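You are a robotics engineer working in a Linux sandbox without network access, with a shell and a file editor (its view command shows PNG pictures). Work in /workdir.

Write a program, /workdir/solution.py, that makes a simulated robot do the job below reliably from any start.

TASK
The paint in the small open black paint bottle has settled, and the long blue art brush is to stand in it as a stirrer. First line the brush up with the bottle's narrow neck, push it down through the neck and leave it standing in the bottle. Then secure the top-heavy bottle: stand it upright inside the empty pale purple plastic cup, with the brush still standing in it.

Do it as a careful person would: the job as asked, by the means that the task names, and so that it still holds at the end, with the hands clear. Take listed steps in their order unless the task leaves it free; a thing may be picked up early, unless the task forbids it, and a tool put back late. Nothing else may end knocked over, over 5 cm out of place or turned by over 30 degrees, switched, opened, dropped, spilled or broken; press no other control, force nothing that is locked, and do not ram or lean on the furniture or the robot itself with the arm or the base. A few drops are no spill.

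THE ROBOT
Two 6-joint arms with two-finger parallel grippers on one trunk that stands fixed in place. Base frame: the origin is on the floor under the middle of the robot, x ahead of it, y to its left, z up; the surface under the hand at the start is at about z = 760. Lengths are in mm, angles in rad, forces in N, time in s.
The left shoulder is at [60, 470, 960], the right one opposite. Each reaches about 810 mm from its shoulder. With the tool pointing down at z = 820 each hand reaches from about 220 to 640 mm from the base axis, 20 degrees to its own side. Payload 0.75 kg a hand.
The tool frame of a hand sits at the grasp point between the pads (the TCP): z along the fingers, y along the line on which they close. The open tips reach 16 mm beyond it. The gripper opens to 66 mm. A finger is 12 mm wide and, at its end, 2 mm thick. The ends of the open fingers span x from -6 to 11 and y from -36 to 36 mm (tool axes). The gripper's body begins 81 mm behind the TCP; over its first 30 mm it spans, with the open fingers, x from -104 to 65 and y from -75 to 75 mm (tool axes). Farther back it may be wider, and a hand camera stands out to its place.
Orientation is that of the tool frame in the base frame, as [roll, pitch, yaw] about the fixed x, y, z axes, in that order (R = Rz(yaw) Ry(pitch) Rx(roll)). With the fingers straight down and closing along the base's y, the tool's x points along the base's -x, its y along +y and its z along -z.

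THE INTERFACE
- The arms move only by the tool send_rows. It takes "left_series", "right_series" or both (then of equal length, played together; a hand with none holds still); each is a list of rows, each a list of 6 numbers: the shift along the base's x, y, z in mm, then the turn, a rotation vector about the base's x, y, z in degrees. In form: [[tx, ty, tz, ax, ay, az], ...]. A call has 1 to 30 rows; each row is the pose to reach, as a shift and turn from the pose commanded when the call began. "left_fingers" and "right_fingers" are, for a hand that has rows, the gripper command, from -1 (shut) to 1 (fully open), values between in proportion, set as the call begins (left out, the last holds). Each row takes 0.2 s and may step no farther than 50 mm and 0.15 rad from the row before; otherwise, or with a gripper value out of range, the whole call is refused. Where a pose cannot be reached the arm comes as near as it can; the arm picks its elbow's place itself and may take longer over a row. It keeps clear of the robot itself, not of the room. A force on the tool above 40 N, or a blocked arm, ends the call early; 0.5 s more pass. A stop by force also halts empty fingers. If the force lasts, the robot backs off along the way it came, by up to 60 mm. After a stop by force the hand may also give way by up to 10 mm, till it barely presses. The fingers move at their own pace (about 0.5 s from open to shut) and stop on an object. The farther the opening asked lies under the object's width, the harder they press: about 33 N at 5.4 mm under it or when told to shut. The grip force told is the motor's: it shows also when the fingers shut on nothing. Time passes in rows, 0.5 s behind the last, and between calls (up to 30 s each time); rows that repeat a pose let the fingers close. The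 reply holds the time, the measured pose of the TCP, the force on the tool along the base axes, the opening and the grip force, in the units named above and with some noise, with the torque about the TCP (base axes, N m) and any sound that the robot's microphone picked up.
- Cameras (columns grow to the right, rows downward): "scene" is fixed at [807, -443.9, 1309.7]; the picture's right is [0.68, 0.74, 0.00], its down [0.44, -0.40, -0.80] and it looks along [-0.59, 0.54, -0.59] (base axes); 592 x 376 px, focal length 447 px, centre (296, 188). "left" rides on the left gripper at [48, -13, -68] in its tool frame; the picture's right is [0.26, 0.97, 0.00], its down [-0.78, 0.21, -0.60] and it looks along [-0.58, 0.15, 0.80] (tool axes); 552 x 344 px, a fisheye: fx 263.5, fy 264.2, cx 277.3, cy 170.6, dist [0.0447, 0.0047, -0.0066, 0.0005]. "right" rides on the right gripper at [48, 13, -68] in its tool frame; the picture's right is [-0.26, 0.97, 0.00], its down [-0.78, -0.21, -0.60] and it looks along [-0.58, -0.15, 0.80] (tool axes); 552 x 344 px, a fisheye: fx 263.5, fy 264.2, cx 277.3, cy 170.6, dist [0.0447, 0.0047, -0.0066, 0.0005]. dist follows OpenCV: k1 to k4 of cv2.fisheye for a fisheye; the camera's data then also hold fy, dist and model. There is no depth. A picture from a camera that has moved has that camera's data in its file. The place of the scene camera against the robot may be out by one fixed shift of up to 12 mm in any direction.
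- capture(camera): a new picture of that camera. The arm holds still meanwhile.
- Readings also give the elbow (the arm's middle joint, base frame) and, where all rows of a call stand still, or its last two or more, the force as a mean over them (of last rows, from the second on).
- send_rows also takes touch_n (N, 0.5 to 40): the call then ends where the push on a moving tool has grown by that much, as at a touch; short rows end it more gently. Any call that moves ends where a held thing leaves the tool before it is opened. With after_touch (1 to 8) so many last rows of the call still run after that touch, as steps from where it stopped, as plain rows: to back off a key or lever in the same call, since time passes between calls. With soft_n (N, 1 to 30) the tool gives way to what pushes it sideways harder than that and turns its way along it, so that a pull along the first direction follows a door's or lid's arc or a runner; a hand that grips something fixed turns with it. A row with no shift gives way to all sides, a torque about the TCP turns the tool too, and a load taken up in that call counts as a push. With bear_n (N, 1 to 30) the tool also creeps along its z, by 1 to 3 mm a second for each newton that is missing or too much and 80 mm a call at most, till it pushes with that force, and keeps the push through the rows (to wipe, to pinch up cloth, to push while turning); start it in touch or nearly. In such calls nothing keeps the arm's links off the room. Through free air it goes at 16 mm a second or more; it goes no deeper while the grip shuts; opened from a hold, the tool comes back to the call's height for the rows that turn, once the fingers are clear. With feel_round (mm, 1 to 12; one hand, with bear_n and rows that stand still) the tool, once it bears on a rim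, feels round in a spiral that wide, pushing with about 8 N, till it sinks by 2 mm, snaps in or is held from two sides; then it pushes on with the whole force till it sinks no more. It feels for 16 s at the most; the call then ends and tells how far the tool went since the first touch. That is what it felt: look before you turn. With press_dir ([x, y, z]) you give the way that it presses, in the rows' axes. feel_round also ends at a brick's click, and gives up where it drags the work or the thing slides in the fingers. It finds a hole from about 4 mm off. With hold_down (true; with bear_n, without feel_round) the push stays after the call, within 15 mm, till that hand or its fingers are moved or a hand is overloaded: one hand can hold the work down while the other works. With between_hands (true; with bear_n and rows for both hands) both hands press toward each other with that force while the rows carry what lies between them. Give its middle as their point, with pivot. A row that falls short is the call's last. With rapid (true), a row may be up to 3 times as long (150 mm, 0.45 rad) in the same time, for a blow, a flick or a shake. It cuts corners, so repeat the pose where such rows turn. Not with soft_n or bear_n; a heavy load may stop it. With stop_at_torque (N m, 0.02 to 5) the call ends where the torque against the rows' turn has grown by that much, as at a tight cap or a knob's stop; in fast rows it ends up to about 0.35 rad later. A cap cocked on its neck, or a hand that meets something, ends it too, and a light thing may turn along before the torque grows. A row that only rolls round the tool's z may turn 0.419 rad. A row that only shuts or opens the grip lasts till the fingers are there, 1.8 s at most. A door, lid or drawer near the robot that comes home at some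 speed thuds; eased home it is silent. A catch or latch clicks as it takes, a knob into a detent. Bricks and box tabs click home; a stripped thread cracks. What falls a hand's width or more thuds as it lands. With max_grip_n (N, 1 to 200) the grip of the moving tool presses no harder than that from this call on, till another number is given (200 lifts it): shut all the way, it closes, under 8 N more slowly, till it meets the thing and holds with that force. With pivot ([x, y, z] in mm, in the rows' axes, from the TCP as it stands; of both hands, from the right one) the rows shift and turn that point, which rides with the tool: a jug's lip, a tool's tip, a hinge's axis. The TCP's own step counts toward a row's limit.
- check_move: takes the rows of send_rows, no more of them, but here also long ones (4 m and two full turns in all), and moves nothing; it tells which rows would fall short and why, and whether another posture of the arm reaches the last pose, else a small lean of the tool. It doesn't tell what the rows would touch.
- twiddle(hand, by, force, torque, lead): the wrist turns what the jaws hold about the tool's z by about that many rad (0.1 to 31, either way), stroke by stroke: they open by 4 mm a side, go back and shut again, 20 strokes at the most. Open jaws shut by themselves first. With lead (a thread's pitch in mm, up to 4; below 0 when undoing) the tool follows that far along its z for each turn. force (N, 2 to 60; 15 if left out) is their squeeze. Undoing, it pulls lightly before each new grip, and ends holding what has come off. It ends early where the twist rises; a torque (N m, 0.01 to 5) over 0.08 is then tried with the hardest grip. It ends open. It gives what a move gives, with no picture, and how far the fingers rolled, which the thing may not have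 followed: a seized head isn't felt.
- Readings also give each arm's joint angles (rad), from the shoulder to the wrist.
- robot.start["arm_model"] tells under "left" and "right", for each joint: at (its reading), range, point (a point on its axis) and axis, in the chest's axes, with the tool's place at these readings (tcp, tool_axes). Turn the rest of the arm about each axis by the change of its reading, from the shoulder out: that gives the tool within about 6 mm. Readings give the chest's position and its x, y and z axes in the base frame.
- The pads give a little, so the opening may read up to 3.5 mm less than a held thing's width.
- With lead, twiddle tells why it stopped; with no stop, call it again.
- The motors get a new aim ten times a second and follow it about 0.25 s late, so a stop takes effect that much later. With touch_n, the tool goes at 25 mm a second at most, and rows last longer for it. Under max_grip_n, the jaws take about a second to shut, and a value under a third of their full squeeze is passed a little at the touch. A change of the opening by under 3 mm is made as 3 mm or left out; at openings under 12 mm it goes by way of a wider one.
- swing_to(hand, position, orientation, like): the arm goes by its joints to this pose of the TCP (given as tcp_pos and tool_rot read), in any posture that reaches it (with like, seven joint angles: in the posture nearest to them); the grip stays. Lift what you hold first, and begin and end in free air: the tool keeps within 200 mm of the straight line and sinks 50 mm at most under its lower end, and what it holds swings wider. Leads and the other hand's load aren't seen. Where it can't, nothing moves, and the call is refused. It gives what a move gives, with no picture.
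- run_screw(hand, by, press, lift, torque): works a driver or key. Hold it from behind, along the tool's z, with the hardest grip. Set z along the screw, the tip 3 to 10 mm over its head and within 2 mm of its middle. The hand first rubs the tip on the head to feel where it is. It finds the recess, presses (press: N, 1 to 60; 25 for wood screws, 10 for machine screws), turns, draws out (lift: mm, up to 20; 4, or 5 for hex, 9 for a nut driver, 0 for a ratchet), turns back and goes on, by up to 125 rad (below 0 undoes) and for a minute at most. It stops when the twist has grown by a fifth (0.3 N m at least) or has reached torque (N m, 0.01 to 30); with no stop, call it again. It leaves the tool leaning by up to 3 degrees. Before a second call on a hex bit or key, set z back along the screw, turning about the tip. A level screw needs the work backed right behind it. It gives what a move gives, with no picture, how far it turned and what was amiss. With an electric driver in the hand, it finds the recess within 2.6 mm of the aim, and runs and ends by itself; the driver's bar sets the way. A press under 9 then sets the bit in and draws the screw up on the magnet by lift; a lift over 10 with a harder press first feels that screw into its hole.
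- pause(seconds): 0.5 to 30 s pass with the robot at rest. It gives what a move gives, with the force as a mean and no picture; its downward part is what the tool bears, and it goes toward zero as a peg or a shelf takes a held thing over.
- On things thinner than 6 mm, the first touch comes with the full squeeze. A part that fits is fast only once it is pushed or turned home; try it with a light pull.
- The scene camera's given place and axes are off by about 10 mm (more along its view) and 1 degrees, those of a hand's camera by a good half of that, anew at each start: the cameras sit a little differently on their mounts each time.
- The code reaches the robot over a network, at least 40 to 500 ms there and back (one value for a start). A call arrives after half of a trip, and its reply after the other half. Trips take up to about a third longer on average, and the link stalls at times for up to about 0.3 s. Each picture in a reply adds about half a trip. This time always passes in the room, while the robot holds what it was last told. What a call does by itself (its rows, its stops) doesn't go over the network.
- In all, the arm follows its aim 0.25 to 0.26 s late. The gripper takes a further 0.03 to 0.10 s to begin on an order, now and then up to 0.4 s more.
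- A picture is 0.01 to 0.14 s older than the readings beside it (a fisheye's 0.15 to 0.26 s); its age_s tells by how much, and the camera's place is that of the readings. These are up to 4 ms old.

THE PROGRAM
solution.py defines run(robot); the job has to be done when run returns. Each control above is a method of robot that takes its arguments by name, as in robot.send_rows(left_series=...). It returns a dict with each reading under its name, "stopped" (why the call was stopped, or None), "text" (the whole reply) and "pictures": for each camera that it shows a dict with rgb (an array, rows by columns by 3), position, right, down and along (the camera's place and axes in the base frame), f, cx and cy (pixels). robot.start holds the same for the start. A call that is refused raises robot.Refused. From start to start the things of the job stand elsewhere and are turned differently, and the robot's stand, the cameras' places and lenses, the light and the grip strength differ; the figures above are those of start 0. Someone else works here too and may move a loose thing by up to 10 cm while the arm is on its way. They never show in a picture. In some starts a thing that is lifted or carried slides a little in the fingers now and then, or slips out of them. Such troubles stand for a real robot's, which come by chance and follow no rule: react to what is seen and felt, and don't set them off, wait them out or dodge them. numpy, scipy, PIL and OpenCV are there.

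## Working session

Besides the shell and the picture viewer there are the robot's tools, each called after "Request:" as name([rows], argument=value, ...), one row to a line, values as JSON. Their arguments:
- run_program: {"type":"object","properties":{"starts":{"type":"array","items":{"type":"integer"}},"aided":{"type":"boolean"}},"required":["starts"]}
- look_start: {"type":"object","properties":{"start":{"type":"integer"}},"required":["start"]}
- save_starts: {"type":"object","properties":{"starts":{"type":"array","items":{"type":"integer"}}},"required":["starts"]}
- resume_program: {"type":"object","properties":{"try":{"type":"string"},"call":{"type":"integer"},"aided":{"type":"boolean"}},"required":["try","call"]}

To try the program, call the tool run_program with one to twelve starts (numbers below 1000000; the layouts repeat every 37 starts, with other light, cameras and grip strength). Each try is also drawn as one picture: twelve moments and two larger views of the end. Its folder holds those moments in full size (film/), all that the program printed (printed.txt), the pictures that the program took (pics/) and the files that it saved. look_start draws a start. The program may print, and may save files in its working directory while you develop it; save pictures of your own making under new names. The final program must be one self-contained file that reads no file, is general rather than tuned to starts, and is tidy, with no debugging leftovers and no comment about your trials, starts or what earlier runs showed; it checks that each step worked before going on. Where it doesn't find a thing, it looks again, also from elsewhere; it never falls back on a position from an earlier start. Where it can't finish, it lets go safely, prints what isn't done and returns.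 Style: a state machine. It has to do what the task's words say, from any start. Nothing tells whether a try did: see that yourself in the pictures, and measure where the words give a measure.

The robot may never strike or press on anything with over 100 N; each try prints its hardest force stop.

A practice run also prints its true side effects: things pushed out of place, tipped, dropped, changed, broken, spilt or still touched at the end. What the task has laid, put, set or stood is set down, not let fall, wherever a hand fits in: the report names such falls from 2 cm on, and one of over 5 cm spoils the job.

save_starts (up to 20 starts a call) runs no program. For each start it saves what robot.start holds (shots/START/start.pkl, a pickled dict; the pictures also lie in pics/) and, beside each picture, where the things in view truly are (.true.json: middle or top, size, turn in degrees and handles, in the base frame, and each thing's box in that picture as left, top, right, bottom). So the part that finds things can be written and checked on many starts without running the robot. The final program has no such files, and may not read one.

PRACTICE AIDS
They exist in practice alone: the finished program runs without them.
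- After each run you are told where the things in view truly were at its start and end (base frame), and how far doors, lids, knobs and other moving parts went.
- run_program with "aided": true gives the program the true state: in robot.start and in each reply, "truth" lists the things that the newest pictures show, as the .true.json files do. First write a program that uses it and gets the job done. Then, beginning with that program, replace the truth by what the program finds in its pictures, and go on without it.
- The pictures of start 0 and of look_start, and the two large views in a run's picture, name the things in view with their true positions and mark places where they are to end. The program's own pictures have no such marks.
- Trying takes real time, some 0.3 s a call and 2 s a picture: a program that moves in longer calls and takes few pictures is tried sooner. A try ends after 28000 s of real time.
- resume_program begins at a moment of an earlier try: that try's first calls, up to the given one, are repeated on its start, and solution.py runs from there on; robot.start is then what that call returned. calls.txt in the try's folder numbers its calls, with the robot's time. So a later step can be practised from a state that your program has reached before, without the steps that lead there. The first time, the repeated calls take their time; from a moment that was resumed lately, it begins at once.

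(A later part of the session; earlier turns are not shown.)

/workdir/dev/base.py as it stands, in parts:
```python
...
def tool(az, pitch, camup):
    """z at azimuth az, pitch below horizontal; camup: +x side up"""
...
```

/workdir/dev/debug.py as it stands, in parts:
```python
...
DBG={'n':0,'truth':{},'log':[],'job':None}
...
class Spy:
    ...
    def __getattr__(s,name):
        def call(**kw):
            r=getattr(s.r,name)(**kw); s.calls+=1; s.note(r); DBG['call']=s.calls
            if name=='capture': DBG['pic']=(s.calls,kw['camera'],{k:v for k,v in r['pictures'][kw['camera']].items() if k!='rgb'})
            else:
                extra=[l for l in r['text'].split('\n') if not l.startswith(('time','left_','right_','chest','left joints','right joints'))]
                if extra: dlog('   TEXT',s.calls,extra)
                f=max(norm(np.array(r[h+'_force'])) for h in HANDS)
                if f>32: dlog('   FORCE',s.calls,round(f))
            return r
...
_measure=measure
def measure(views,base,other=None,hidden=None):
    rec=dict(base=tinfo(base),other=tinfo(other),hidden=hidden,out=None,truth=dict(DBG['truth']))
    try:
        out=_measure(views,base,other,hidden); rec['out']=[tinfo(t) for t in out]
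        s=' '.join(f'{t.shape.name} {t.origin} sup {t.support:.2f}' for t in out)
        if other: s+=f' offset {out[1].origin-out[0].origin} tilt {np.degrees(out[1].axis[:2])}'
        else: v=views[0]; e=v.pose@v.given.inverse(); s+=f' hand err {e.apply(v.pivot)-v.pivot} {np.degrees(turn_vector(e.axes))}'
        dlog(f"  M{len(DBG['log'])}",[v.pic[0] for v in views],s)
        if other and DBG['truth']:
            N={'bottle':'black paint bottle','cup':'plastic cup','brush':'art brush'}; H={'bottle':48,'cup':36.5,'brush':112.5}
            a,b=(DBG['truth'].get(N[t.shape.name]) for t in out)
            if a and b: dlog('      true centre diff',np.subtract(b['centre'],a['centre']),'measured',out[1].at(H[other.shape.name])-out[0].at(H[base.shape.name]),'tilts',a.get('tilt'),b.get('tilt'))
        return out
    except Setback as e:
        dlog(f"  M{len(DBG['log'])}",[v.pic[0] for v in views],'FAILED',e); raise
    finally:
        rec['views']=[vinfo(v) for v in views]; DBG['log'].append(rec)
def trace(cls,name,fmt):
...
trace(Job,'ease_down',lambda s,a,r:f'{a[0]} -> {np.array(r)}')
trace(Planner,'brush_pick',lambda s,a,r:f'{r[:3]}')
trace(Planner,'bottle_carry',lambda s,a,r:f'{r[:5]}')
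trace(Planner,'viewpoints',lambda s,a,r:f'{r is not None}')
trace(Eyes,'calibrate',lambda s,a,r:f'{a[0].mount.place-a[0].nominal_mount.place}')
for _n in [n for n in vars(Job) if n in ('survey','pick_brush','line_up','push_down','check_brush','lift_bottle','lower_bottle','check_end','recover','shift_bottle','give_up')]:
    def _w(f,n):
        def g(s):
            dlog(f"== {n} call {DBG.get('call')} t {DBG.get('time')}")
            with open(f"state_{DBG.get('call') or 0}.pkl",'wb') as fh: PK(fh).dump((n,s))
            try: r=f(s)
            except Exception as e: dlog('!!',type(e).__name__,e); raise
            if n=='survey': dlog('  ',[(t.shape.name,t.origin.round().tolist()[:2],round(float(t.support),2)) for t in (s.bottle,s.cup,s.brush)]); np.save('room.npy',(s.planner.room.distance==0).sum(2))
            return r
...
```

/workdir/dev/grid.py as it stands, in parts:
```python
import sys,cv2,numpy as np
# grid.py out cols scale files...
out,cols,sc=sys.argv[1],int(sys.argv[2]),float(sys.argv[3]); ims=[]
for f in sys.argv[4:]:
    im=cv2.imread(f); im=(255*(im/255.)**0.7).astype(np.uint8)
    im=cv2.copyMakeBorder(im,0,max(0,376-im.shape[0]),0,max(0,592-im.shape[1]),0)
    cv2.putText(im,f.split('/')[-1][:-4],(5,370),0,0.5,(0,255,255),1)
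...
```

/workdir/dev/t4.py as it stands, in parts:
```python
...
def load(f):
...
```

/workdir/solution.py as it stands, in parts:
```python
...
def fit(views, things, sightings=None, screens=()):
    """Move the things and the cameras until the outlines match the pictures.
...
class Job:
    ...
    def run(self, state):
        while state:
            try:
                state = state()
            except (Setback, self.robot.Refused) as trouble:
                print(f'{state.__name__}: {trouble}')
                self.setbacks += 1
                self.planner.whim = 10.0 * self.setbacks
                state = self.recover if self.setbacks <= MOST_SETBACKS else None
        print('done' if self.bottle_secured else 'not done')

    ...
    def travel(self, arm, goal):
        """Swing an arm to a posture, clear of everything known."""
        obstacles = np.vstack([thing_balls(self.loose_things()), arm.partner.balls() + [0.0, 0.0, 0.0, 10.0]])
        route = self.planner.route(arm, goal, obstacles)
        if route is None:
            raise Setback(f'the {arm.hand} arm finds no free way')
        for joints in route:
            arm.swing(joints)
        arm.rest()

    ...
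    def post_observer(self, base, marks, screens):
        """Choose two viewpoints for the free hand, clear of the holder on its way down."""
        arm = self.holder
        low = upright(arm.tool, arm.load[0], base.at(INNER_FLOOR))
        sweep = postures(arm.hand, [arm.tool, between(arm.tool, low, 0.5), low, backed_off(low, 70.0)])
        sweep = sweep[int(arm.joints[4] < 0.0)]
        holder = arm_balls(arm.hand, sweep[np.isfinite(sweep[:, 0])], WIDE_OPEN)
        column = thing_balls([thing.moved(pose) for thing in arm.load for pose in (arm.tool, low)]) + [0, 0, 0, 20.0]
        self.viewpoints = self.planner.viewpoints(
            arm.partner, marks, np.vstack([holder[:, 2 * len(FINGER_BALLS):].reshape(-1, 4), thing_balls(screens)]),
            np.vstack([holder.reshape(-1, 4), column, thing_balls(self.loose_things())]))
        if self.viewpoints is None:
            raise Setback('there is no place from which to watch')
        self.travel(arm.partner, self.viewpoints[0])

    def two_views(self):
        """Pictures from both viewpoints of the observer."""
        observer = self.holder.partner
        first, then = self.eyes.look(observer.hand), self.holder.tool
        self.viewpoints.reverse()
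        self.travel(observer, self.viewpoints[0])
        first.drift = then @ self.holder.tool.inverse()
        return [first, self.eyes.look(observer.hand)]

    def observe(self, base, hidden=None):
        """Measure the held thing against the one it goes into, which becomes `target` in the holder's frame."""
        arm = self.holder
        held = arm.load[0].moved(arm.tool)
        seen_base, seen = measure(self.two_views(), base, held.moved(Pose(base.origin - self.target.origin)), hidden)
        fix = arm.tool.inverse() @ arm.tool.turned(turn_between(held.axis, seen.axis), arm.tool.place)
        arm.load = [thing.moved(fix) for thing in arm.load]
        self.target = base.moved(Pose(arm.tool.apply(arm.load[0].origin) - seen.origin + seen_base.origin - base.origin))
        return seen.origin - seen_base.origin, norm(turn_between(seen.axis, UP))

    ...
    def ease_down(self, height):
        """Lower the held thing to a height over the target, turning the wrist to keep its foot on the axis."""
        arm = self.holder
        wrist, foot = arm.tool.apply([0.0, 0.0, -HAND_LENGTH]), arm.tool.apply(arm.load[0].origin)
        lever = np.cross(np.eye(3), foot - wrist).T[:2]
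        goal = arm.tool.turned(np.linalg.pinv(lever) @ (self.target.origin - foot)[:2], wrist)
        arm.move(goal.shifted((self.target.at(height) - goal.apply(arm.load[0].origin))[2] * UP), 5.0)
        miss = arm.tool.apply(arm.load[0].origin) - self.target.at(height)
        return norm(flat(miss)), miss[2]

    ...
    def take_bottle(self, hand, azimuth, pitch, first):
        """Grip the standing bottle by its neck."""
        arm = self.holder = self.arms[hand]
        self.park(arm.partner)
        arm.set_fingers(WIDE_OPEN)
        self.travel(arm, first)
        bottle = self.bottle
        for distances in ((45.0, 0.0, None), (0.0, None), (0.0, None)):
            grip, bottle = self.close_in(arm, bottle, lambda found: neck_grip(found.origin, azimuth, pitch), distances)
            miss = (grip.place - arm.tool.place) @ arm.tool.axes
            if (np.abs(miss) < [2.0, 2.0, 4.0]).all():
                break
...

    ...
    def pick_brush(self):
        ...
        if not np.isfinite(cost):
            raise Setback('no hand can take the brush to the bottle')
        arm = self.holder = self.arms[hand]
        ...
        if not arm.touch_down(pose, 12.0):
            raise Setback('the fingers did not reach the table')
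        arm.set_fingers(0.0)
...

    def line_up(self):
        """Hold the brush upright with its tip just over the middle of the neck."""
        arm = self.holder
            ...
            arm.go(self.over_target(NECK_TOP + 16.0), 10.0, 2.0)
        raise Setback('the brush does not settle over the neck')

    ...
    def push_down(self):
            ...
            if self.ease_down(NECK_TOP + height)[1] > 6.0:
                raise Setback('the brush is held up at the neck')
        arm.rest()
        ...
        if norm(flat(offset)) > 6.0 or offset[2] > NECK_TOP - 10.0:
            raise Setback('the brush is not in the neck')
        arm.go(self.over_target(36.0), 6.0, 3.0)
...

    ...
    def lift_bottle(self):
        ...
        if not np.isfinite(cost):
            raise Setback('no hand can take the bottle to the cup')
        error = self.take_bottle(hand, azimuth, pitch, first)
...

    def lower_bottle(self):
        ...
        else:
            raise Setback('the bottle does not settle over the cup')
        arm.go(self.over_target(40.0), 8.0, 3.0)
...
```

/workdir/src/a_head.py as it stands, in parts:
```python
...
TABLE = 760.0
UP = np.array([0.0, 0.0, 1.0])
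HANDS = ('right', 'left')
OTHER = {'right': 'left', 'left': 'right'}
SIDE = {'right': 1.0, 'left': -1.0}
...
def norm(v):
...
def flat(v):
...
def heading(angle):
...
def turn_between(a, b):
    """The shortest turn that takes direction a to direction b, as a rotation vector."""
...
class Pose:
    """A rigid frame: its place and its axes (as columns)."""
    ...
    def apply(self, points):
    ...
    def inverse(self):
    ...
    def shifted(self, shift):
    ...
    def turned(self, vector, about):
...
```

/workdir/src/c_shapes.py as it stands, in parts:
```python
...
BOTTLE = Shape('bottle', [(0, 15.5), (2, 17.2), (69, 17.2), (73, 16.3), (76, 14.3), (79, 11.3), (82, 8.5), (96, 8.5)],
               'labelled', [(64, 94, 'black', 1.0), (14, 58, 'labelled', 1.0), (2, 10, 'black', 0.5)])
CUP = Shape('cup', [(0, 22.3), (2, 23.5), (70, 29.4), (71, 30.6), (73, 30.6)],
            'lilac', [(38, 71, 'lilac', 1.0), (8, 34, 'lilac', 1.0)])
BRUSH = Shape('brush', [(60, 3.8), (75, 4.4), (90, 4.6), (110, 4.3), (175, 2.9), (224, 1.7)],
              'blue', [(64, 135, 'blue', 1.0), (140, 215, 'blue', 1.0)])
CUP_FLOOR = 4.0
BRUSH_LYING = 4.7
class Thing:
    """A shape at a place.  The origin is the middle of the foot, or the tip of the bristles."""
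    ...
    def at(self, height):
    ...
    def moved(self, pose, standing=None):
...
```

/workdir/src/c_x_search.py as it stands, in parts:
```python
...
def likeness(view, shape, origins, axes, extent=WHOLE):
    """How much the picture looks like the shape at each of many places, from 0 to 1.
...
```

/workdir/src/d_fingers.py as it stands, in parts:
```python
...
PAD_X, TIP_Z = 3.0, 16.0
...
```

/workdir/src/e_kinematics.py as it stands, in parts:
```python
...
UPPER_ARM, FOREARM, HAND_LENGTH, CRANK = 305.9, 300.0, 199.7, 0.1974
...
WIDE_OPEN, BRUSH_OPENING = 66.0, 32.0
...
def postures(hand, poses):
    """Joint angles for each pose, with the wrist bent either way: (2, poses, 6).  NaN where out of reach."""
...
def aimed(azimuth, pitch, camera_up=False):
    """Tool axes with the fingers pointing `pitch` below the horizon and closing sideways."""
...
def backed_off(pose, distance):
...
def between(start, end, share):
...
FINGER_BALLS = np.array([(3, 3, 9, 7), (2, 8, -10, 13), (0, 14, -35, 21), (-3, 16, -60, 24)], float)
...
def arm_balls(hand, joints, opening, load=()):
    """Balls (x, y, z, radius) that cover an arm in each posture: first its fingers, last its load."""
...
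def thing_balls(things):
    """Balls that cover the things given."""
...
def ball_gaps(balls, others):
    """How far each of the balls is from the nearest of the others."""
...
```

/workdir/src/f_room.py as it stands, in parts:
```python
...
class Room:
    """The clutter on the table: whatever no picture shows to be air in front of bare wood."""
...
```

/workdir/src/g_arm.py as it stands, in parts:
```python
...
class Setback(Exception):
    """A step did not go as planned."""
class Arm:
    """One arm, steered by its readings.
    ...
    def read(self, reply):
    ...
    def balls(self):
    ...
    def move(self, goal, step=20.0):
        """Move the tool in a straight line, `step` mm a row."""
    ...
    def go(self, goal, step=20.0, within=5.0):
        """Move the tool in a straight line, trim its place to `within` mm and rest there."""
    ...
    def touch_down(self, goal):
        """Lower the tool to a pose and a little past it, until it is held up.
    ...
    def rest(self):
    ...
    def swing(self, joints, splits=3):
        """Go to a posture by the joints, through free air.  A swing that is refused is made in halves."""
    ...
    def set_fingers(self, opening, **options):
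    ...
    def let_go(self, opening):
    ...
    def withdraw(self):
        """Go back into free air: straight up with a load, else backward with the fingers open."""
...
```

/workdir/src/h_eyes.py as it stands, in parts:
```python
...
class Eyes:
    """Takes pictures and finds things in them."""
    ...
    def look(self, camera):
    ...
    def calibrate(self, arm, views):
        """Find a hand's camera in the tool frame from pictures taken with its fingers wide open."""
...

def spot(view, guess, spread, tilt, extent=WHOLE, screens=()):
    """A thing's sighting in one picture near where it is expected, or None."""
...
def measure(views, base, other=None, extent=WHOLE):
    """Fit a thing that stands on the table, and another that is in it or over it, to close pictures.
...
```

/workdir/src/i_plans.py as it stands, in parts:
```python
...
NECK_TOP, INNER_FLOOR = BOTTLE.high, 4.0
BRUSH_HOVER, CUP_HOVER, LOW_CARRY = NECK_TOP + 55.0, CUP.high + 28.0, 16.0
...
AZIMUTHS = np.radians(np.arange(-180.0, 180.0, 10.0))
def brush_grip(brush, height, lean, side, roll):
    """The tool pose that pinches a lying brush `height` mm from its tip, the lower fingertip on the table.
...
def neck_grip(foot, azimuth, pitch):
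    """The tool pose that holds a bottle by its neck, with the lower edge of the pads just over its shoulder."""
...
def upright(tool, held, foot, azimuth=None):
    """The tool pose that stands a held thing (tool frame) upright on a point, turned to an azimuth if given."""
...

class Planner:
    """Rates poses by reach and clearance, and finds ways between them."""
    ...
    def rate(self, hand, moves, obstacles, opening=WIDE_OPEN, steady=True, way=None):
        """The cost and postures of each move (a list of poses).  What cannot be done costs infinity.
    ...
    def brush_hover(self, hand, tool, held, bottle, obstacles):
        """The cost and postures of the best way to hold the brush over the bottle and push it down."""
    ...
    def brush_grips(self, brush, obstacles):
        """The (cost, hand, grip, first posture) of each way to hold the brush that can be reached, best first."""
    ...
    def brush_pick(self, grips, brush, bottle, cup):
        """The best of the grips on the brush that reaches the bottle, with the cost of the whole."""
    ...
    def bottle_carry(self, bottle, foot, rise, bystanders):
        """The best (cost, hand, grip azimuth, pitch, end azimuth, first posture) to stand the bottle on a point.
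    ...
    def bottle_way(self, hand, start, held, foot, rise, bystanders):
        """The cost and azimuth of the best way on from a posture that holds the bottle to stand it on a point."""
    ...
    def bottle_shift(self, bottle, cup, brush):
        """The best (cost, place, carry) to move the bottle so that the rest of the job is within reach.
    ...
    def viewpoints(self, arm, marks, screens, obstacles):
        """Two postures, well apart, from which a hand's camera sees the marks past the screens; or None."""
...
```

```bash
cd /workdir && cat > src/j_job.py <<'E'
# ---------------------------------------------------------------- the job

LOOKOUTS = np.array([(340.0, 110.0, 1070.0), (400.0, 330.0, 1070.0)])
OTHER_LOOKOUTS = np.array([(420.0, 150.0, 1060.0), (300.0, 40.0, 1060.0), (450.0, 240.0, 1080.0), (280.0, 220.0, 1080.0)])
PARKING = np.array([300.0, 430.0, 1110.0])
MOST_SETBACKS, MOST_SHIFTS = 12, 3
AWKWARD = 160.0


class Job:
    """The state machine.  Each state is a method that returns the next state, or None at the end.

    A step that fails raises Setback, which leads to `recover` and from there to a new survey.
    """

    def __init__(self, robot):
        self.robot = robot
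        self.arms = {hand: Arm(robot, hand) for hand in HANDS}
        for hand, arm in self.arms.items():
            arm.partner = self.arms[OTHER[hand]]
        self.eyes, self.planner = Eyes(robot, self.arms), Planner()
        self.bottle = self.cup = self.brush = None
        self.holder = self.arms['right']
        self.observer = self.viewpoints = None
        self.target = self.taken_at = self.arm_error = None
        self.room_known = self.brush_stands = self.bottle_placed = self.done = False
        self.setbacks = self.setbacks_with_load = self.shifts = 0

    def run(self, state):
        while state:
            try:
                state = state()
            except (Setback, self.robot.Refused, ValueError) as trouble:
                print(f'{state.__name__}: {trouble}')
                self.setbacks += 1
                self.setbacks_with_load += 1
                self.planner.whim = min(8.0 * (self.setbacks - 1), 50.0)
                state = self.recover if self.setbacks <= MOST_SETBACKS + 5 else None
        if self.done:
            print('The brush stands in the bottle, and the bottle stands in the cup.')
        elif self.brush_stands:
            print('Not done: the bottle was not seen to stand in the cup with the brush in it.')
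        else:
            print('Not done: the brush does not stand in the bottle, and the bottle is not in the cup.')

    # ------------------------------------------------------------ getting about

    def holds(self, shape):
        return any(thing.shape is shape for thing in self.holder.load)

    def loose_things(self):
        return [thing for thing in (self.bottle, self.cup, self.brush) if thing and not self.holds(thing.shape)]

    def obstacles(self, arm):
        return np.vstack([thing_balls(self.loose_things()), arm.partner.balls() + [0.0, 0.0, 0.0, 10.0]])

    def travel(self, arm, goal):
        """Swing an arm to a posture, clear of everything known."""
        if np.abs(goal - arm.joints).max() > 0.05:
            route = self.planner.route(arm, goal, self.obstacles(arm))
            if route is None:
                raise Setback(f'the {arm.hand} arm finds no free way')
            for joints in route:
                arm.swing(joints)
            arm.rest()
        arm.haven = arm.tool

    def park(self, arm):
        self.travel(arm, looking_down(arm.hand, PARKING))

    def look_over_table(self, arm):
        """Pictures from a free hand's lookouts, with some more of them after each setback."""
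        places = [*LOOKOUTS, *self.planner.random.permutation(OTHER_LOOKOUTS)[:min(self.setbacks, 2)]]
        views = []
        arm.set_fingers(WIDE_OPEN)
        for joints in (looking_down(arm.hand, place) for place in places):
            if ball_gaps(arm_balls(arm.hand, joints, WIDE_OPEN), self.obstacles(arm)).min() > 35.0:
                self.travel(arm, joints)
                views.append(self.eyes.look(arm.hand))
        if arm.blank is None:
            self.eyes.calibrate(arm, views)
        self.park(arm)
        return views

    # ------------------------------------------------------------ taking hold

    def sight_grip(self, thing, grip_of, leeway):
        """Look at a thing on the table with the holder's camera, within `leeway` mm of where it is expected.

        Gives the grip on it, and the thing, in the frame of that arm's readings.
        """
        arm = self.holder
        view = self.eyes.look(arm.hand)
        found, = measure([view], thing)
        if norm(flat(found.middle - thing.middle)) > leeway:
            raise Setback(f'the {thing.shape.name} has moved')
        truly, wanted = view.pose @ arm.mount.inverse(), grip_of(found)
        grip = Pose(view.tool.place + wanted.place - truly.place, wanted.axes @ truly.axes.T @ view.tool.axes)
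        return grip, found.moved(grip @ wanted.inverse())

    def close_in(self, hand, first, opening, thing, grip_of, distances):
        """Bring a hand to each distance before its grip on a thing, looking after each step."""
        arm = self.holder = self.arms[hand]
        self.park(arm.partner)
        arm.set_fingers(opening)
        self.travel(arm, first)
        grip, thing = self.sight_grip(thing, grip_of, 50.0)
        for distance in distances:
            arm.go(backed_off(grip, distance), 12.0, 2.0 + 0.1 * distance)
            grip, thing = self.sight_grip(thing, grip_of, 22.0)
        self.setbacks_with_load = 0
        return grip, thing

    def take_bottle(self, hand, azimuth, pitch, first):
        """Grip the standing bottle by its neck."""
        def grip_of(found):
            return neck_grip(found.origin, azimuth, pitch)

        grip, bottle = self.close_in(hand, first, WIDE_OPEN, self.bottle, grip_of, (45.0, 0.0))
        arm = self.holder
        for _ in range(3):
            if (np.abs((grip.place - arm.tool.place) @ arm.tool.axes) < [2.0, 2.0, 4.0]).all():
                break
            arm.go(grip, 6.0, 2.0)
            grip, bottle = self.sight_grip(bottle, grip_of, 22.0)
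        riders = [Thing(BRUSH, bottle.at(INNER_FLOOR), bottle.axis)] if self.brush_stands else []
        arm.grip([thing.moved(arm.tool.inverse()) for thing in (bottle, *riders)])
        self.taken_at, self.arm_error = arm.tool, bottle.origin - self.bottle.origin

    def stand_bottle(self, pose):
        """Lower the held bottle until it stands at a tool pose, and let it go."""
        arm = self.holder
        height = arm.touch_down(pose)
        if height is None or height > 9.0:
            raise Setback('the bottle did not come to stand where it should')
        arm.let_go(WIDE_OPEN)

    # ------------------------------------------------------------ watching from the side

    def post_observer(self, observer, marks, screens, keep_out=np.zeros((0, 4))):
        """Choose two viewpoints from which a free hand sees the marks, and take it to the first."""
        observer.set_fingers(WIDE_OPEN)
        self.observer = observer
        self.viewpoints = self.planner.viewpoints(observer, marks, screens, np.vstack([self.obstacles(observer), keep_out]))
        if self.viewpoints is None:
            raise Setback('there is no place from which to watch')
        self.travel(observer, self.viewpoints[0])

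    def watch_holder(self, marks, bystanders):
        """Post the free hand to watch the holder, clear of its way down to the target."""
        arm = self.holder
        low = self.over_target(INNER_FLOOR)
        sweep = postures(arm.hand, [arm.tool, between(arm.tool, low, 0.5), low, backed_off(low, 70.0)])
        sweep = sweep[int(arm.joints[4] < 0.0)]
        holder = arm_balls(arm.hand, sweep[np.isfinite(sweep[:, 0])], WIDE_OPEN)
        column = thing_balls([thing.moved(pose) for thing in arm.load for pose in (arm.tool, low)])
        screens = np.vstack([holder[:, 2 * len(FINGER_BALLS):].reshape(-1, 4), thing_balls(bystanders)])
        self.post_observer(arm.partner, marks, screens, np.vstack([holder.reshape(-1, 4), column + [0.0, 0.0, 0.0, 20.0]]))

    def watch_standing(self, base, bystanders):
        """Unless a hand is watching already, post one to look at a thing with the brush standing in it."""
        if self.viewpoints is None:
            observer = self.arms['left' if base.origin[1] > 0.0 else 'right']
            self.post_observer(observer, base.at(np.arange(10.0, 200.0, 10.0)), thing_balls(bystanders))

    def two_views(self):
        """Pictures from both viewpoints of the observer."""
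        first, then = self.eyes.look(self.observer.hand), self.holder.tool
        self.viewpoints.reverse()
        self.travel(self.observer, self.viewpoints[0])
        if self.holder.load:
            first.drift = then @ self.holder.tool.inverse()
        return [first, self.eyes.look(self.observer.hand)]

    def observe(self, base):
        """Measure the held thing against the one it goes into, which becomes `target` in the holder's frame.

        Gives the offset between their feet and the held thing's tilt.
        """
        arm = self.holder
        held = arm.load[0].moved(arm.tool)
        below_fingers = -np.inf, (arm.tool.place - held.origin) @ held.axis - (22.0 if held.shape is BRUSH else 14.0)
        guess = held.moved(Pose(base.origin - self.target.origin))
        seen_base, seen = measure(self.two_views(), base, guess, below_fingers)
        if norm(flat(seen_base.origin - base.origin)) > 35.0:
            raise Setback(f'the {base.shape.name} has moved')
        fix = arm.tool.inverse() @ arm.tool.turned(turn_between(held.axis, seen.axis), arm.tool.place)
        arm.load = [thing.moved(fix) for thing in arm.load]
        offset = seen.origin - seen_base.origin
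        self.target = base.moved(Pose(arm.tool.apply(arm.load[0].origin) - offset - base.origin))
        return offset, norm(turn_between(seen.axis, UP))

    def see_brush_in(self, base, floor):
        """Check that the brush stands on a floor inside a thing and comes out at the height of the neck."""
        views = self.two_views()
        guess = Thing(BRUSH, base.at(floor), UP)
        seen_base, brush = measure(views, base, guess, (NECK_TOP + 6.0, np.inf))
        brush = brush.moved(Pose(base.origin - seen_base.origin))
        at_neck = brush.at((base.at(NECK_TOP) - brush.origin)[2] / brush.axis[2])
        if (norm(flat(at_neck - base.origin)) > 0.4 * base.shape.widest or brush.origin[2] > TABLE + 25.0
                or brush.axis[2] < 0.96):
            raise Setback(f'the brush does not stand in the {base.shape.name}')
        self.brush = brush
        return views, at_neck + seen_base.origin - base.origin

    def over_target(self, height):
        return upright(self.holder.tool, self.holder.load[0], self.target.at(height))

    def ease_down(self, height):
        """Lower the held thing to a height over the target, turning the wrist to keep its foot on the axis.

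        Gives how far the foot is then beside that point and over it.
        """
        arm = self.holder
        wrist, foot = arm.tool.apply([0.0, 0.0, -HAND_LENGTH]), arm.tool.apply(arm.load[0].origin)
        lever = np.cross(np.eye(3), foot - wrist).T[:2]
        goal = arm.tool.turned(np.linalg.pinv(lever) @ (self.target.origin - foot)[:2], wrist)
        arm.move(goal.shifted((self.target.at(height) - goal.apply(arm.load[0].origin))[2] * UP), 5.0)
        miss = arm.tool.apply(arm.load[0].origin) - self.target.at(height)
        return norm(flat(miss)), miss[2]

    # ------------------------------------------------------------ states: finding the things

    def survey(self):
        """Look over the table from several places, find the things, and choose the next step."""
        self.viewpoints, views = None, []
        for arm in self.arms.values():
            if not arm.load:
                if not self.holds(BOTTLE):
                    self.park(arm.partner)
                views += self.look_over_table(arm)
        views.append(self.eyes.look('scene'))
        wanted = [shape for shape in (CUP, BOTTLE, BRUSH)
                  if not self.holds(shape) and not (shape is BRUSH and self.brush_stands)]
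        found = find_on_table(views, wanted)
        if CUP not in found:
            raise Setback('the cup is not to be seen')
        self.cup = found[CUP]
        if self.holds(BOTTLE):
            return self.carry_bottle
        if self.bottle_placed and not (BOTTLE in found and 40.0 < norm(found[BOTTLE].origin - self.cup.origin) < 200.0):
            self.bottle = Thing(BOTTLE, self.cup.at(CUP_FLOOR), UP)
            self.brush = Thing(BRUSH, self.bottle.at(INNER_FLOOR), UP)
            return self.check_end
        if BOTTLE not in found:
            raise Setback('the bottle is not to be seen standing')
        self.bottle, self.bottle_placed = found[BOTTLE], False
        if self.holds(BRUSH):
            return self.line_up if self.setbacks_with_load < 3 else self.lay_brush_down
        if not self.room_known:
            if BRUSH not in found:
                raise Setback('the brush is not to be seen')
            self.planner.room, self.room_known = Room(views, found.values()), True
        self.brush = found.get(BRUSH, Thing(BRUSH, self.bottle.at(INNER_FLOOR), UP))
        return self.pick_brush if BRUSH in found else self.check_brush

    def shift_bottle(self):
        """Stand the bottle a little way off, where the rest of the job is within reach."""
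        self.shifts += 1
        cost, place, carry = self.planner.bottle_shift(self.bottle, self.cup, None if self.brush_stands else self.brush)
        if not np.isfinite(cost):
            self.shifts = MOST_SHIFTS
            raise Setback('there is no better place for the bottle')
        _, hand, azimuth, pitch, end, first = carry
        self.take_bottle(hand, azimuth, pitch, first)
        arm = self.holder
        arm.go(arm.tool.shifted(LOW_CARRY * UP), 6.0, 3.0)
        pose = upright(arm.tool, arm.load[0], place + self.arm_error, end)
        arm.go(pose.shifted(LOW_CARRY * UP), 8.0)
        self.taken_at = pose
        self.stand_bottle(pose)
        self.bottle = Thing(BOTTLE, place, UP)
        return self.survey

    # ------------------------------------------------------------ states: the brush goes into the bottle

    def pick_brush(self):
        grips = self.planner.brush_grips(self.brush, thing_balls([self.bottle, self.cup]))
        cost, hand, grip, first = self.planner.brush_pick(grips, self.brush, self.bottle, self.cup)
        if cost > AWKWARD and self.shifts < MOST_SHIFTS:
            return self.shift_bottle
        if not np.isfinite(cost):
            raise Setback('no hand can take the brush to the bottle')
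        pose, brush = self.close_in(hand, first, BRUSH_OPENING, self.brush,
                                    lambda found: brush_grip(found, *grip), (45.0, 15.0))
        arm = self.holder
        for opening in (16.0, None):
            if arm.touch_down(pose) is None:
                raise Setback('the fingers did not reach the table')
            if opening:
                arm.set_fingers(opening)
        held = brush.moved(pose.inverse())
        held.origin += np.array([PAD_X, 0.0, TIP_Z - BRUSH_LYING]) - held.at(grip[0])
        arm.grip([held])
        self.taken_at = arm.tool
        arm.go(arm.tool.shifted(130.0 * UP), 15.0, 20.0)
        return self.line_up

    def line_up(self):
        """Hold the brush upright with its tip just over the middle of the neck."""
        arm = self.holder
        cost, joints = self.planner.brush_hover(arm.hand, arm.tool, arm.load[0], self.bottle,
                                                thing_balls([self.bottle, self.cup]))
        if not np.isfinite(cost):
            return self.lay_brush_down
        self.park(arm.partner)
        self.travel(arm, joints[0])
        self.target = self.bottle
        arm.go(self.over_target(NECK_TOP + 40.0))
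        self.watch_holder(self.bottle.at(np.r_[10:100:10, 150:260:12]), [self.cup])
        for _ in range(5):
            offset, tilt = self.observe(self.bottle)
            if norm(flat(offset)) < 4.0 and tilt < 0.04 and offset[2] < NECK_TOP + 26.0:
                return self.push_down
            if offset[2] < NECK_TOP + 10.0:
                arm.go(arm.tool.shifted((NECK_TOP + 20.0 - offset[2]) * UP), 10.0)
            arm.go(self.over_target(NECK_TOP + 16.0), 10.0, 2.0)
        raise Setback('the brush does not settle over the neck')

    def push_down(self):
        """Push the brush through the neck and down to the floor of the bottle, and let it go."""
        arm = self.holder
        for height in (9.0, 7.0, 6.0, 5.5, 5.0):
            if self.ease_down(NECK_TOP + height)[0] < 1.2 and height < 8.0:
                break
        for height in (-3.0, -10.0, -18.0, -28.0):
            if self.ease_down(NECK_TOP + height)[1] > 6.0:
                raise Setback('the brush is held up at the neck')
        arm.rest()
        offset, _ = self.observe(self.bottle)
        if norm(flat(offset)) > 7.0 or offset[2] > NECK_TOP - 10.0:
            raise Setback('the brush is not in the neck')
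        height = arm.touch_down(self.over_target(INNER_FLOOR))
        if height is not None and height > 12.0:
            raise Setback('the brush is held up on its way down')
        arm.let_go(WIDE_OPEN)
        self.brush = Thing(BRUSH, self.bottle.at(INNER_FLOOR), UP)
        return self.check_brush

    def check_brush(self):
        self.brush_stands = False
        self.watch_standing(self.bottle, [self.cup])
        self.see_brush_in(self.bottle, INNER_FLOOR)
        self.brush_stands = True
        return self.lift_bottle

    # ------------------------------------------------------------ states: the bottle goes into the cup

    def lift_bottle(self):
        cost, hand, azimuth, pitch, _, first = self.planner.bottle_carry(
            self.bottle, self.cup.at(CUP_FLOOR), CUP_HOVER, [self.cup])
        if cost > AWKWARD and self.shifts < MOST_SHIFTS:
            return self.shift_bottle
        if not np.isfinite(cost):
            raise Setback('no hand can take the bottle to the cup')
        self.take_bottle(hand, azimuth, pitch, first)
        return self.carry_bottle

    def carry_bottle(self):
        """Hold the bottle upright just over the middle of the cup."""
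        arm = self.holder
        arm.go(arm.tool.shifted((self.taken_at.place[2] + CUP_HOVER - arm.tool.place[2]) * UP), 10.0)
        cost, end = self.planner.bottle_way(arm.hand, arm.joints, arm.load[0], self.cup.at(CUP_FLOOR), CUP_HOVER, [])
        if not np.isfinite(cost):
            return self.put_bottle_back
        self.target = self.cup.moved(Pose(self.arm_error))
        arm.go(upright(arm.tool, arm.load[0], self.target.at(CUP_HOVER), end), 12.0)
        arm.haven = arm.tool
        self.watch_holder(self.cup.at(np.arange(10.0, 180.0, 10.0)), [])
        for _ in range(5):
            offset, tilt = self.observe(self.cup)
            if norm(flat(offset)) < 5.0 and tilt < 0.05:
                return self.lower_bottle
            arm.go(self.over_target(CUP.high + 14.0), 10.0, 2.0)
        raise Setback('the bottle does not settle over the cup')

    def lower_bottle(self):
        self.holder.go(self.over_target(CUP.high + 7.0), 6.0, 2.5)
        self.stand_bottle(self.over_target(CUP_FLOOR))
        self.bottle, self.bottle_placed = Thing(BOTTLE, self.cup.at(CUP_FLOOR), UP), True
        self.brush = Thing(BRUSH, self.bottle.at(INNER_FLOOR), UP)
        return self.check_end

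    def check_end(self):
        """Check that the neck stands over the middle of the cup with the brush in it."""
        self.watch_standing(self.cup, [])
        views, at_neck = self.see_brush_in(self.cup, CUP_FLOOR + INNER_FLOOR)
        foot = flat(at_neck) + (TABLE + CUP_FLOOR) * UP
        if max(likeness(view, BOTTLE, foot[None], UP, (CUP.high, np.inf))[0] for view in views) < 0.35:
            raise Setback('the bottle does not show in the cup')
        self.done = True
        return self.finish

    # ------------------------------------------------------------ states: setbacks and the end

    def recover(self):
        """Bring the hands back into free air, and start again from what is to be seen."""
        for arm in self.arms.values():
            arm.withdraw()
        giving_up = self.done or self.setbacks > MOST_SETBACKS
        if self.holds(BOTTLE) and (giving_up or self.setbacks_with_load > 1 or not self.brush_stands):
            return self.put_bottle_back
        if giving_up:
            return self.lay_brush_down if self.holds(BRUSH) else self.finish
        return self.survey

    def put_bottle_back(self):
        arm = self.holder
        self.park(arm.partner)
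        arm.go(self.taken_at.shifted((arm.tool.place - self.taken_at.place)[2] * UP), 12.0)
        self.stand_bottle(self.taken_at)
        return self.recover

    def lay_brush_down(self):
        """Lay the brush down where it was taken, or as near there as the other things allow."""
        arm = self.holder
        shifts = [distance * heading(azimuth) for distance in (0.0, 30.0, 60.0) for azimuth in AZIMUTHS[::4]]
        poses = [self.taken_at.shifted(shift) for shift in shifts]
        obstacles = thing_balls(self.loose_things())
        costs, joints = self.planner.rate(arm.hand, [[pose.shifted(110.0 * UP), pose] for pose in poses], obstacles,
                                          BRUSH_OPENING)
        gaps = np.array([ball_gaps(thing_balls([self.brush.moved(Pose(shift))]), obstacles).min() for shift in shifts])
        best = np.argmin(costs + 0.5 * norm(np.array(shifts)) + 20.0 * np.maximum(20.0 - gaps, 0.0))
        if not np.isfinite(costs[best]):
            raise Setback('there is no room to lay the brush down')
        self.park(arm.partner)
        self.travel(arm, joints[best, 0])
        arm.touch_down(poses[best])
        arm.let_go(BRUSH_OPENING)
        return self.recover

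    def finish(self):
        for arm in (self.holder.partner, self.holder):
            self.park(arm)
        return None


def run(robot):
    job = Job(robot)
    job.run(job.survey)
E
python - <<'E'
p='/workdir/src/h_eyes.py'; s=open(p).read()
s=s.replace('''def spot(''','''def find_on_table(views, shapes):
    """Those of the shapes that the pictures show on the table, each mapped to its thing."""
    things, sightings = [], {}
    for found in filter(None, (agreed_place(views, shape) for shape in shapes)):
        sightings.update({(number, len(things)): seen for number, seen in found[1].items()})
        things.append(found[0])
    if things:
        fit(views, things, sightings)
    return {thing.shape: thing for thing in things}


def spot(''',1)
open(p,'w').write(s)
p='/workdir/src/i_plans.py'; s=open(p).read()
s=s.replace('''class Planner:''','''def looking_down(hand, place):
    """The posture with the fingers straight down at a place (its y counted toward the hand's own side)."""
    return postures(hand, [Pose(place * [1.0, -SIDE[hand], 1.0], aimed(0.0, np.pi / 2))])[0, 0]


class Planner:''')
open(p,'w').write(s)
p='/workdir/dev/debug.py'; s=open(p).read()
s=s.replace("def measure(views,base,other=None,hidden=None):","def measure(views,base,other=None,hidden=WHOLE):")
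s=s.replace("trace(Planner,'brush_pick',lambda s,a,r:f'{r[:3]}')\ntrace(Planner,'bottle_carry',lambda s,a,r:f'{r[:5]}')",
"""import sys
def top(): return sys._getframe(3).f_code.co_name!='bottle_shift'
trace(Planner,'brush_pick',lambda s,a,r:f'{r[0]:.0f} {r[1]} {np.round(r[2] or 0,2).tolist()}' if top() else None)
trace(Planner,'bottle_carry',lambda s,a,r:f'{r[0]:.0f} {r[1]} {np.round([x or 0 for x in r[2:5]],2).tolist()}' if top() else None)
trace(Planner,'bottle_shift',lambda s,a,r:f'{r[0]:.0f} {r[1]}')
trace(Arm,'touch_down',lambda s,a,r:f'{r and round(r,1)}')""")
s=s.replace("'recover','shift_bottle','give_up')","'recover','shift_bottle','carry_bottle','put_bottle_back','lay_brush_down','finish')")
s=s.replace("for t in (s.bottle,s.cup,s.brush)])","for t in (s.bottle,s.cup,s.brush) if t])")
s=s.replace("""            if name=='capture': DBG""","""            if name=='capture' and DBG.get('savepics'): cv2.imwrite(f'p{s.calls}.png',r['pictures'][kw['camera']]['rgb'][:,:,::-1])
            if name=='capture': DBG""")
open(p,'w').write(s)
E
python - <<'E'
exec(open('/workdir/dev/lib.py').read())
for p in [*LOOKOUTS,*OTHER_LOOKOUTS,PARKING]: print(p,looking_down('left',p))
E
./mk d
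```

```text
[ 340.  110. 1070.] [ 0.91  0.35  1.05 -0.    1.74  0.91]
[ 400.  330. 1070.] [ 0.39  0.03  1.51 -0.    1.61  0.39]
[ 420.  150. 1060.] [ 0.73  0.46  0.92 -0.    1.76  0.73]
[ 300.   40. 1060.] [ 1.06  0.52  0.82 -0.    1.8   1.06]
[ 450.  240. 1080.] [ 0.53  0.35  1.03 -0.    1.77  0.53]
[ 280.  220. 1080.] [ 0.85 -0.09  1.61 -0.    1.62  0.85]
[ 300.  430. 1110.] [ 0.17 -0.37  1.78 -0.    1.73  0.17]
1846 solution.py
```

Request:
run_program(starts=[3,2,12], aided=true)

```text
start 3: the program ran to its end; ended at 438 s after 342 calls; force stops 0; side effects: none; picture: runs/018_start3/film.png
truly, at the start (base frame, mm): art brush middle [368.0, -207.0, 765.0], turned 178.0 degrees; paint black top [382.0, 142.0, 764.0], turned 28.0 degrees; black paint bottle middle [382.0, 142.0, 808.0], turned 28.0 degrees; lilac cup top [298.0, 23.0, 764.0], turned 174.0 degrees; marker pen cap middle [342.0, 338.0, 877.0], turned 90.0 degrees; marker pen cap middle [327.0, 352.0, 877.0], turned 90.0 degrees; ball of twine middle [480.0, 350.0, 795.0], turned 90.0 degrees; marker pen middle [342.0, 338.0, 827.0], turned 90.0 degrees; marker pen middle [327.0, 352.0, 827.0], turned 90.0 degrees; pen pot middle [350.0, 360.0, 809.0], turned 90.0 degrees; lid middle [520.0, 140.0, 768.0], turned 90.0 degrees; plastic cup middle [298.0, 23.0, 797.0], turned 174.0 degrees; lid middle [600.0, 470.0, 852.0], turned 90.0 degrees; slop tub middle [370.0, 500.0, 817.0], turned 90.0 degrees; blank tag middle [660.0, 245.0, 761.0], turned 90.0 degrees; grey paint bottle middle [600.0, 470.0, 808.0], turned 90.0 degrees
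truly, at the end (base frame, mm): art brush middle [299.0, 24.0, 880.0], turned 86.0 degrees; paint black top [299.0, 27.0, 768.0], turned 48.0 degrees; black paint bottle middle [299.0, 27.0, 812.0], turned 48.0 degrees; lilac cup top [298.0, 23.0, 764.0], turned 174.0 degrees; marker pen middle [327.0, 352.0, 827.0], turned 90.0 degrees; marker pen middle [342.0, 338.0, 827.0], turned 90.0 degrees; slop tub middle [370.0, 500.0, 817.0], turned 90.0 degrees; pen pot middle [350.0, 360.0, 809.0], turned 90.0 degrees; ball of twine middle [480.0, 350.0, 795.0], turned 90.0 degrees; lid middle [600.0, 540.0, 852.0], turned 90.0 degrees; grey paint bottle middle [600.0, 470.0, 808.0], turned 90.0 degrees; punch lever middle [593.0, -270.0, 826.0], turned to -0.0 degrees (shut 0.0, open 24.0); white paint bottle middle [600.0, 540.0, 808.0], turned 90.0 degrees
truly, parts that move: punch lever turns from 0 (shut) to 24 (open) degrees: -0 at the start, -0 to -0 on the way, -0 at the end; punch pin slides from 0 (shut) to 6 (open) mm: -0 at the start, -0 to -0 on the way, -0 at the end
pick_brush: the brush is not where it was expected
lift_bottle: the bottle is not where it was expected
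lift_bottle: the bottle has moved
lift_bottle: the bottle is not where it was expected
The brush stands in the bottle, and the bottle stands in the cup.

start 2: the program ran to its end; ended at 331 s after 208 calls; force stops 0; side effects: none; picture: runs/018_start2/film.png
truly, at the start (base frame, mm): art brush middle [482.0, -193.0, 765.0], turned -97.0 degrees; paint black top [500.0, 195.0, 764.0], turned -114.0 degrees; black paint bottle middle [500.0, 195.0, 808.0], turned -114.0 degrees; lilac cup top [397.0, -4.0, 764.0], turned 114.0 degrees; marker pen cap middle [392.0, 388.0, 877.0], turned 90.0 degrees; marker pen cap middle [377.0, 402.0, 877.0], turned 90.0 degrees; marker pen middle [392.0, 388.0, 827.0], turned 90.0 degrees; plastic cup middle [397.0, -4.0, 797.0], turned 114.0 degrees; marker pen middle [377.0, 402.0, 827.0], turned 90.0 degrees; pen pot middle [400.0, 410.0, 809.0], turned 90.0 degrees; lid middle [570.0, 190.0, 768.0], turned 90.0 degrees; ball of twine middle [530.0, 400.0, 795.0], turned 90.0 degrees; slop tub middle [420.0, 550.0, 817.0], turned 90.0 degrees; black lacing cord middle [610.0, -55.0, 761.0]; mask cut-out middle [645.0, 45.0, 761.0], turned -180.0 degrees
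truly, at the end (base frame, mm): art brush middle [399.0, -3.0, 881.0], turned -33.0 degrees; paint black top [401.0, -4.0, 768.0], turned -156.0 degrees; black paint bottle middle [401.0, -4.0, 812.0], turned -156.0 degrees; lilac cup top [397.0, -4.0, 764.0], turned 114.0 degrees; marker pen cap middle [377.0, 402.0, 877.0], turned 90.0 degrees; marker pen cap middle [392.0, 388.0, 877.0], turned 90.0 degrees; marker pen middle [377.0, 402.0, 827.0], turned 90.0 degrees; marker pen middle [392.0, 388.0, 827.0], turned 90.0 degrees; pen pot middle [400.0, 410.0, 809.0], turned 90.0 degrees; slop tub middle [420.0, 550.0, 817.0], turned 90.0 degrees; ball of twine middle [530.0, 400.0, 795.0], turned 90.0 degrees; lid middle [650.0, 520.0, 852.0], turned 90.0 degrees
truly, parts that move: punch lever turns from 0 (shut) to 24 (open) degrees: -0 at the start, -0 to -0 on the way, -0 at the end; punch pin slides from 0 (shut) to 6 (open) mm: -0 at the start, -0 to -0 on the way, -0 at the end
The brush stands in the bottle, and the bottle stands in the cup.

start 12: the program ran to its end; ended at 60 s after 64 calls; force stops 0; side effects: none; picture: runs/018_start12/film.png
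truly, at the start (base frame, mm): art brush middle [391.0, -38.0, 765.0], turned -86.0 degrees; paint black top [442.0, 89.0, 764.0], turned 17.0 degrees; black paint bottle middle [442.0, 89.0, 808.0], turned 17.0 degrees; lilac cup top [325.0, 24.0, 764.0], turned 163.0 degrees; marker pen cap middle [342.0, 438.0, 877.0], turned 90.0 degrees; marker pen cap middle [327.0, 452.0, 877.0], turned 90.0 degrees; lid middle [520.0, 240.0, 768.0], turned 90.0 degrees; marker pen middle [342.0, 438.0, 827.0], turned 90.0 degrees; plastic cup middle [325.0, 24.0, 797.0], turned 163.0 degrees; marker pen middle [327.0, 452.0, 827.0], turned 90.0 degrees; pen pot middle [350.0, 460.0, 809.0], turned 90.0 degrees; ball of twine middle [480.0, 450.0, 795.0], turned 90.0 degrees; mask cut-out middle [595.0, 95.0, 761.0], turned -180.0 degrees; black lacing cord middle [560.0, -5.0, 761.0]; blank tag middle [660.0, 345.0, 761.0], turned 90.0 degrees; rinse jar middle [720.0, 135.0, 813.0], turned 90.0 degrees
truly, at the end (base frame, mm): art brush middle [391.0, -38.0, 765.0], turned -86.0 degrees; paint black top [442.0, 89.0, 764.0], turned 17.0 degrees; black paint bottle middle [442.0, 89.0, 808.0], turned 17.0 degrees; lilac cup top [320.0, 28.0, 764.0], turned 165.0 degrees; plastic cup middle [320.0, 28.0, 797.0], turned 165.0 degrees; black lacing cord middle [560.0, -5.0, 761.0]; marker pen cap middle [327.0, 452.0, 877.0], turned 90.0 degrees; marker pen cap middle [342.0, 438.0, 877.0], turned 90.0 degrees; awl middle [618.0, -42.0, 767.0], turned -93.0 degrees; mask cut-out middle [595.0, 95.0, 761.0], turned -180.0 degrees; punch lever middle [593.0, -170.0, 826.0], turned to -0.0 degrees (shut 0.0, open 24.0); lid middle [520.0, 240.0, 768.0], turned 90.0 degrees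; lever punch middle [602.0, -170.0, 782.0], turned 90.0 degrees; marker pen middle [327.0, 452.0, 827.0], turned 90.0 degrees; marker pen middle [342.0, 438.0, 827.0], turned 90.0 degrees; pen pot middle [350.0, 460.0, 809.0], turned 90.0 degrees
truly, parts that move: punch lever turns from 0 (shut) to 24 (open) degrees: -0 at the start, -0 to -0 on the way, -0 at the end
pick_brush: the brush has moved
recover: 1.003030303030303 is not a number from -1 to 1
recover: 1.003030303030303 is not a number from -1 to 1
recover: 1.003030303030303 is not a number from -1 to 1
recover: 1.003030303030303 is not a number from -1 to 1
recover: 1.003030303030303 is not a number from -1 to 1
recover: 1.003030303030303 is not a number from -1 to 1
recover: 1.003030303030303 is not a number from -1 to 1
recover: 1.003030303030303 is not a number from -1 to 1
recover: 1.003030303030303 is not a number from -1 to 1
recover: 1.003030303030303 is not a number from -1 to 1
recover: 1.003030303030303 is not a number from -1 to 1
recover: 1.003030303030303 is not a number from -1 to 1
recover: 1.003030303030303 is not a number from -1 to 1
recover: 1.003030303030303 is not a number from -1 to 1
recover: 1.003030303030303 is not a number from -1 to 1
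recover: 1.003030303030303 is not a number from -1 to 1
recover: 1.003030303030303 is not a number from -1 to 1
Not done: the brush does not stand in the bottle, and the bottle is not in the cup.
```

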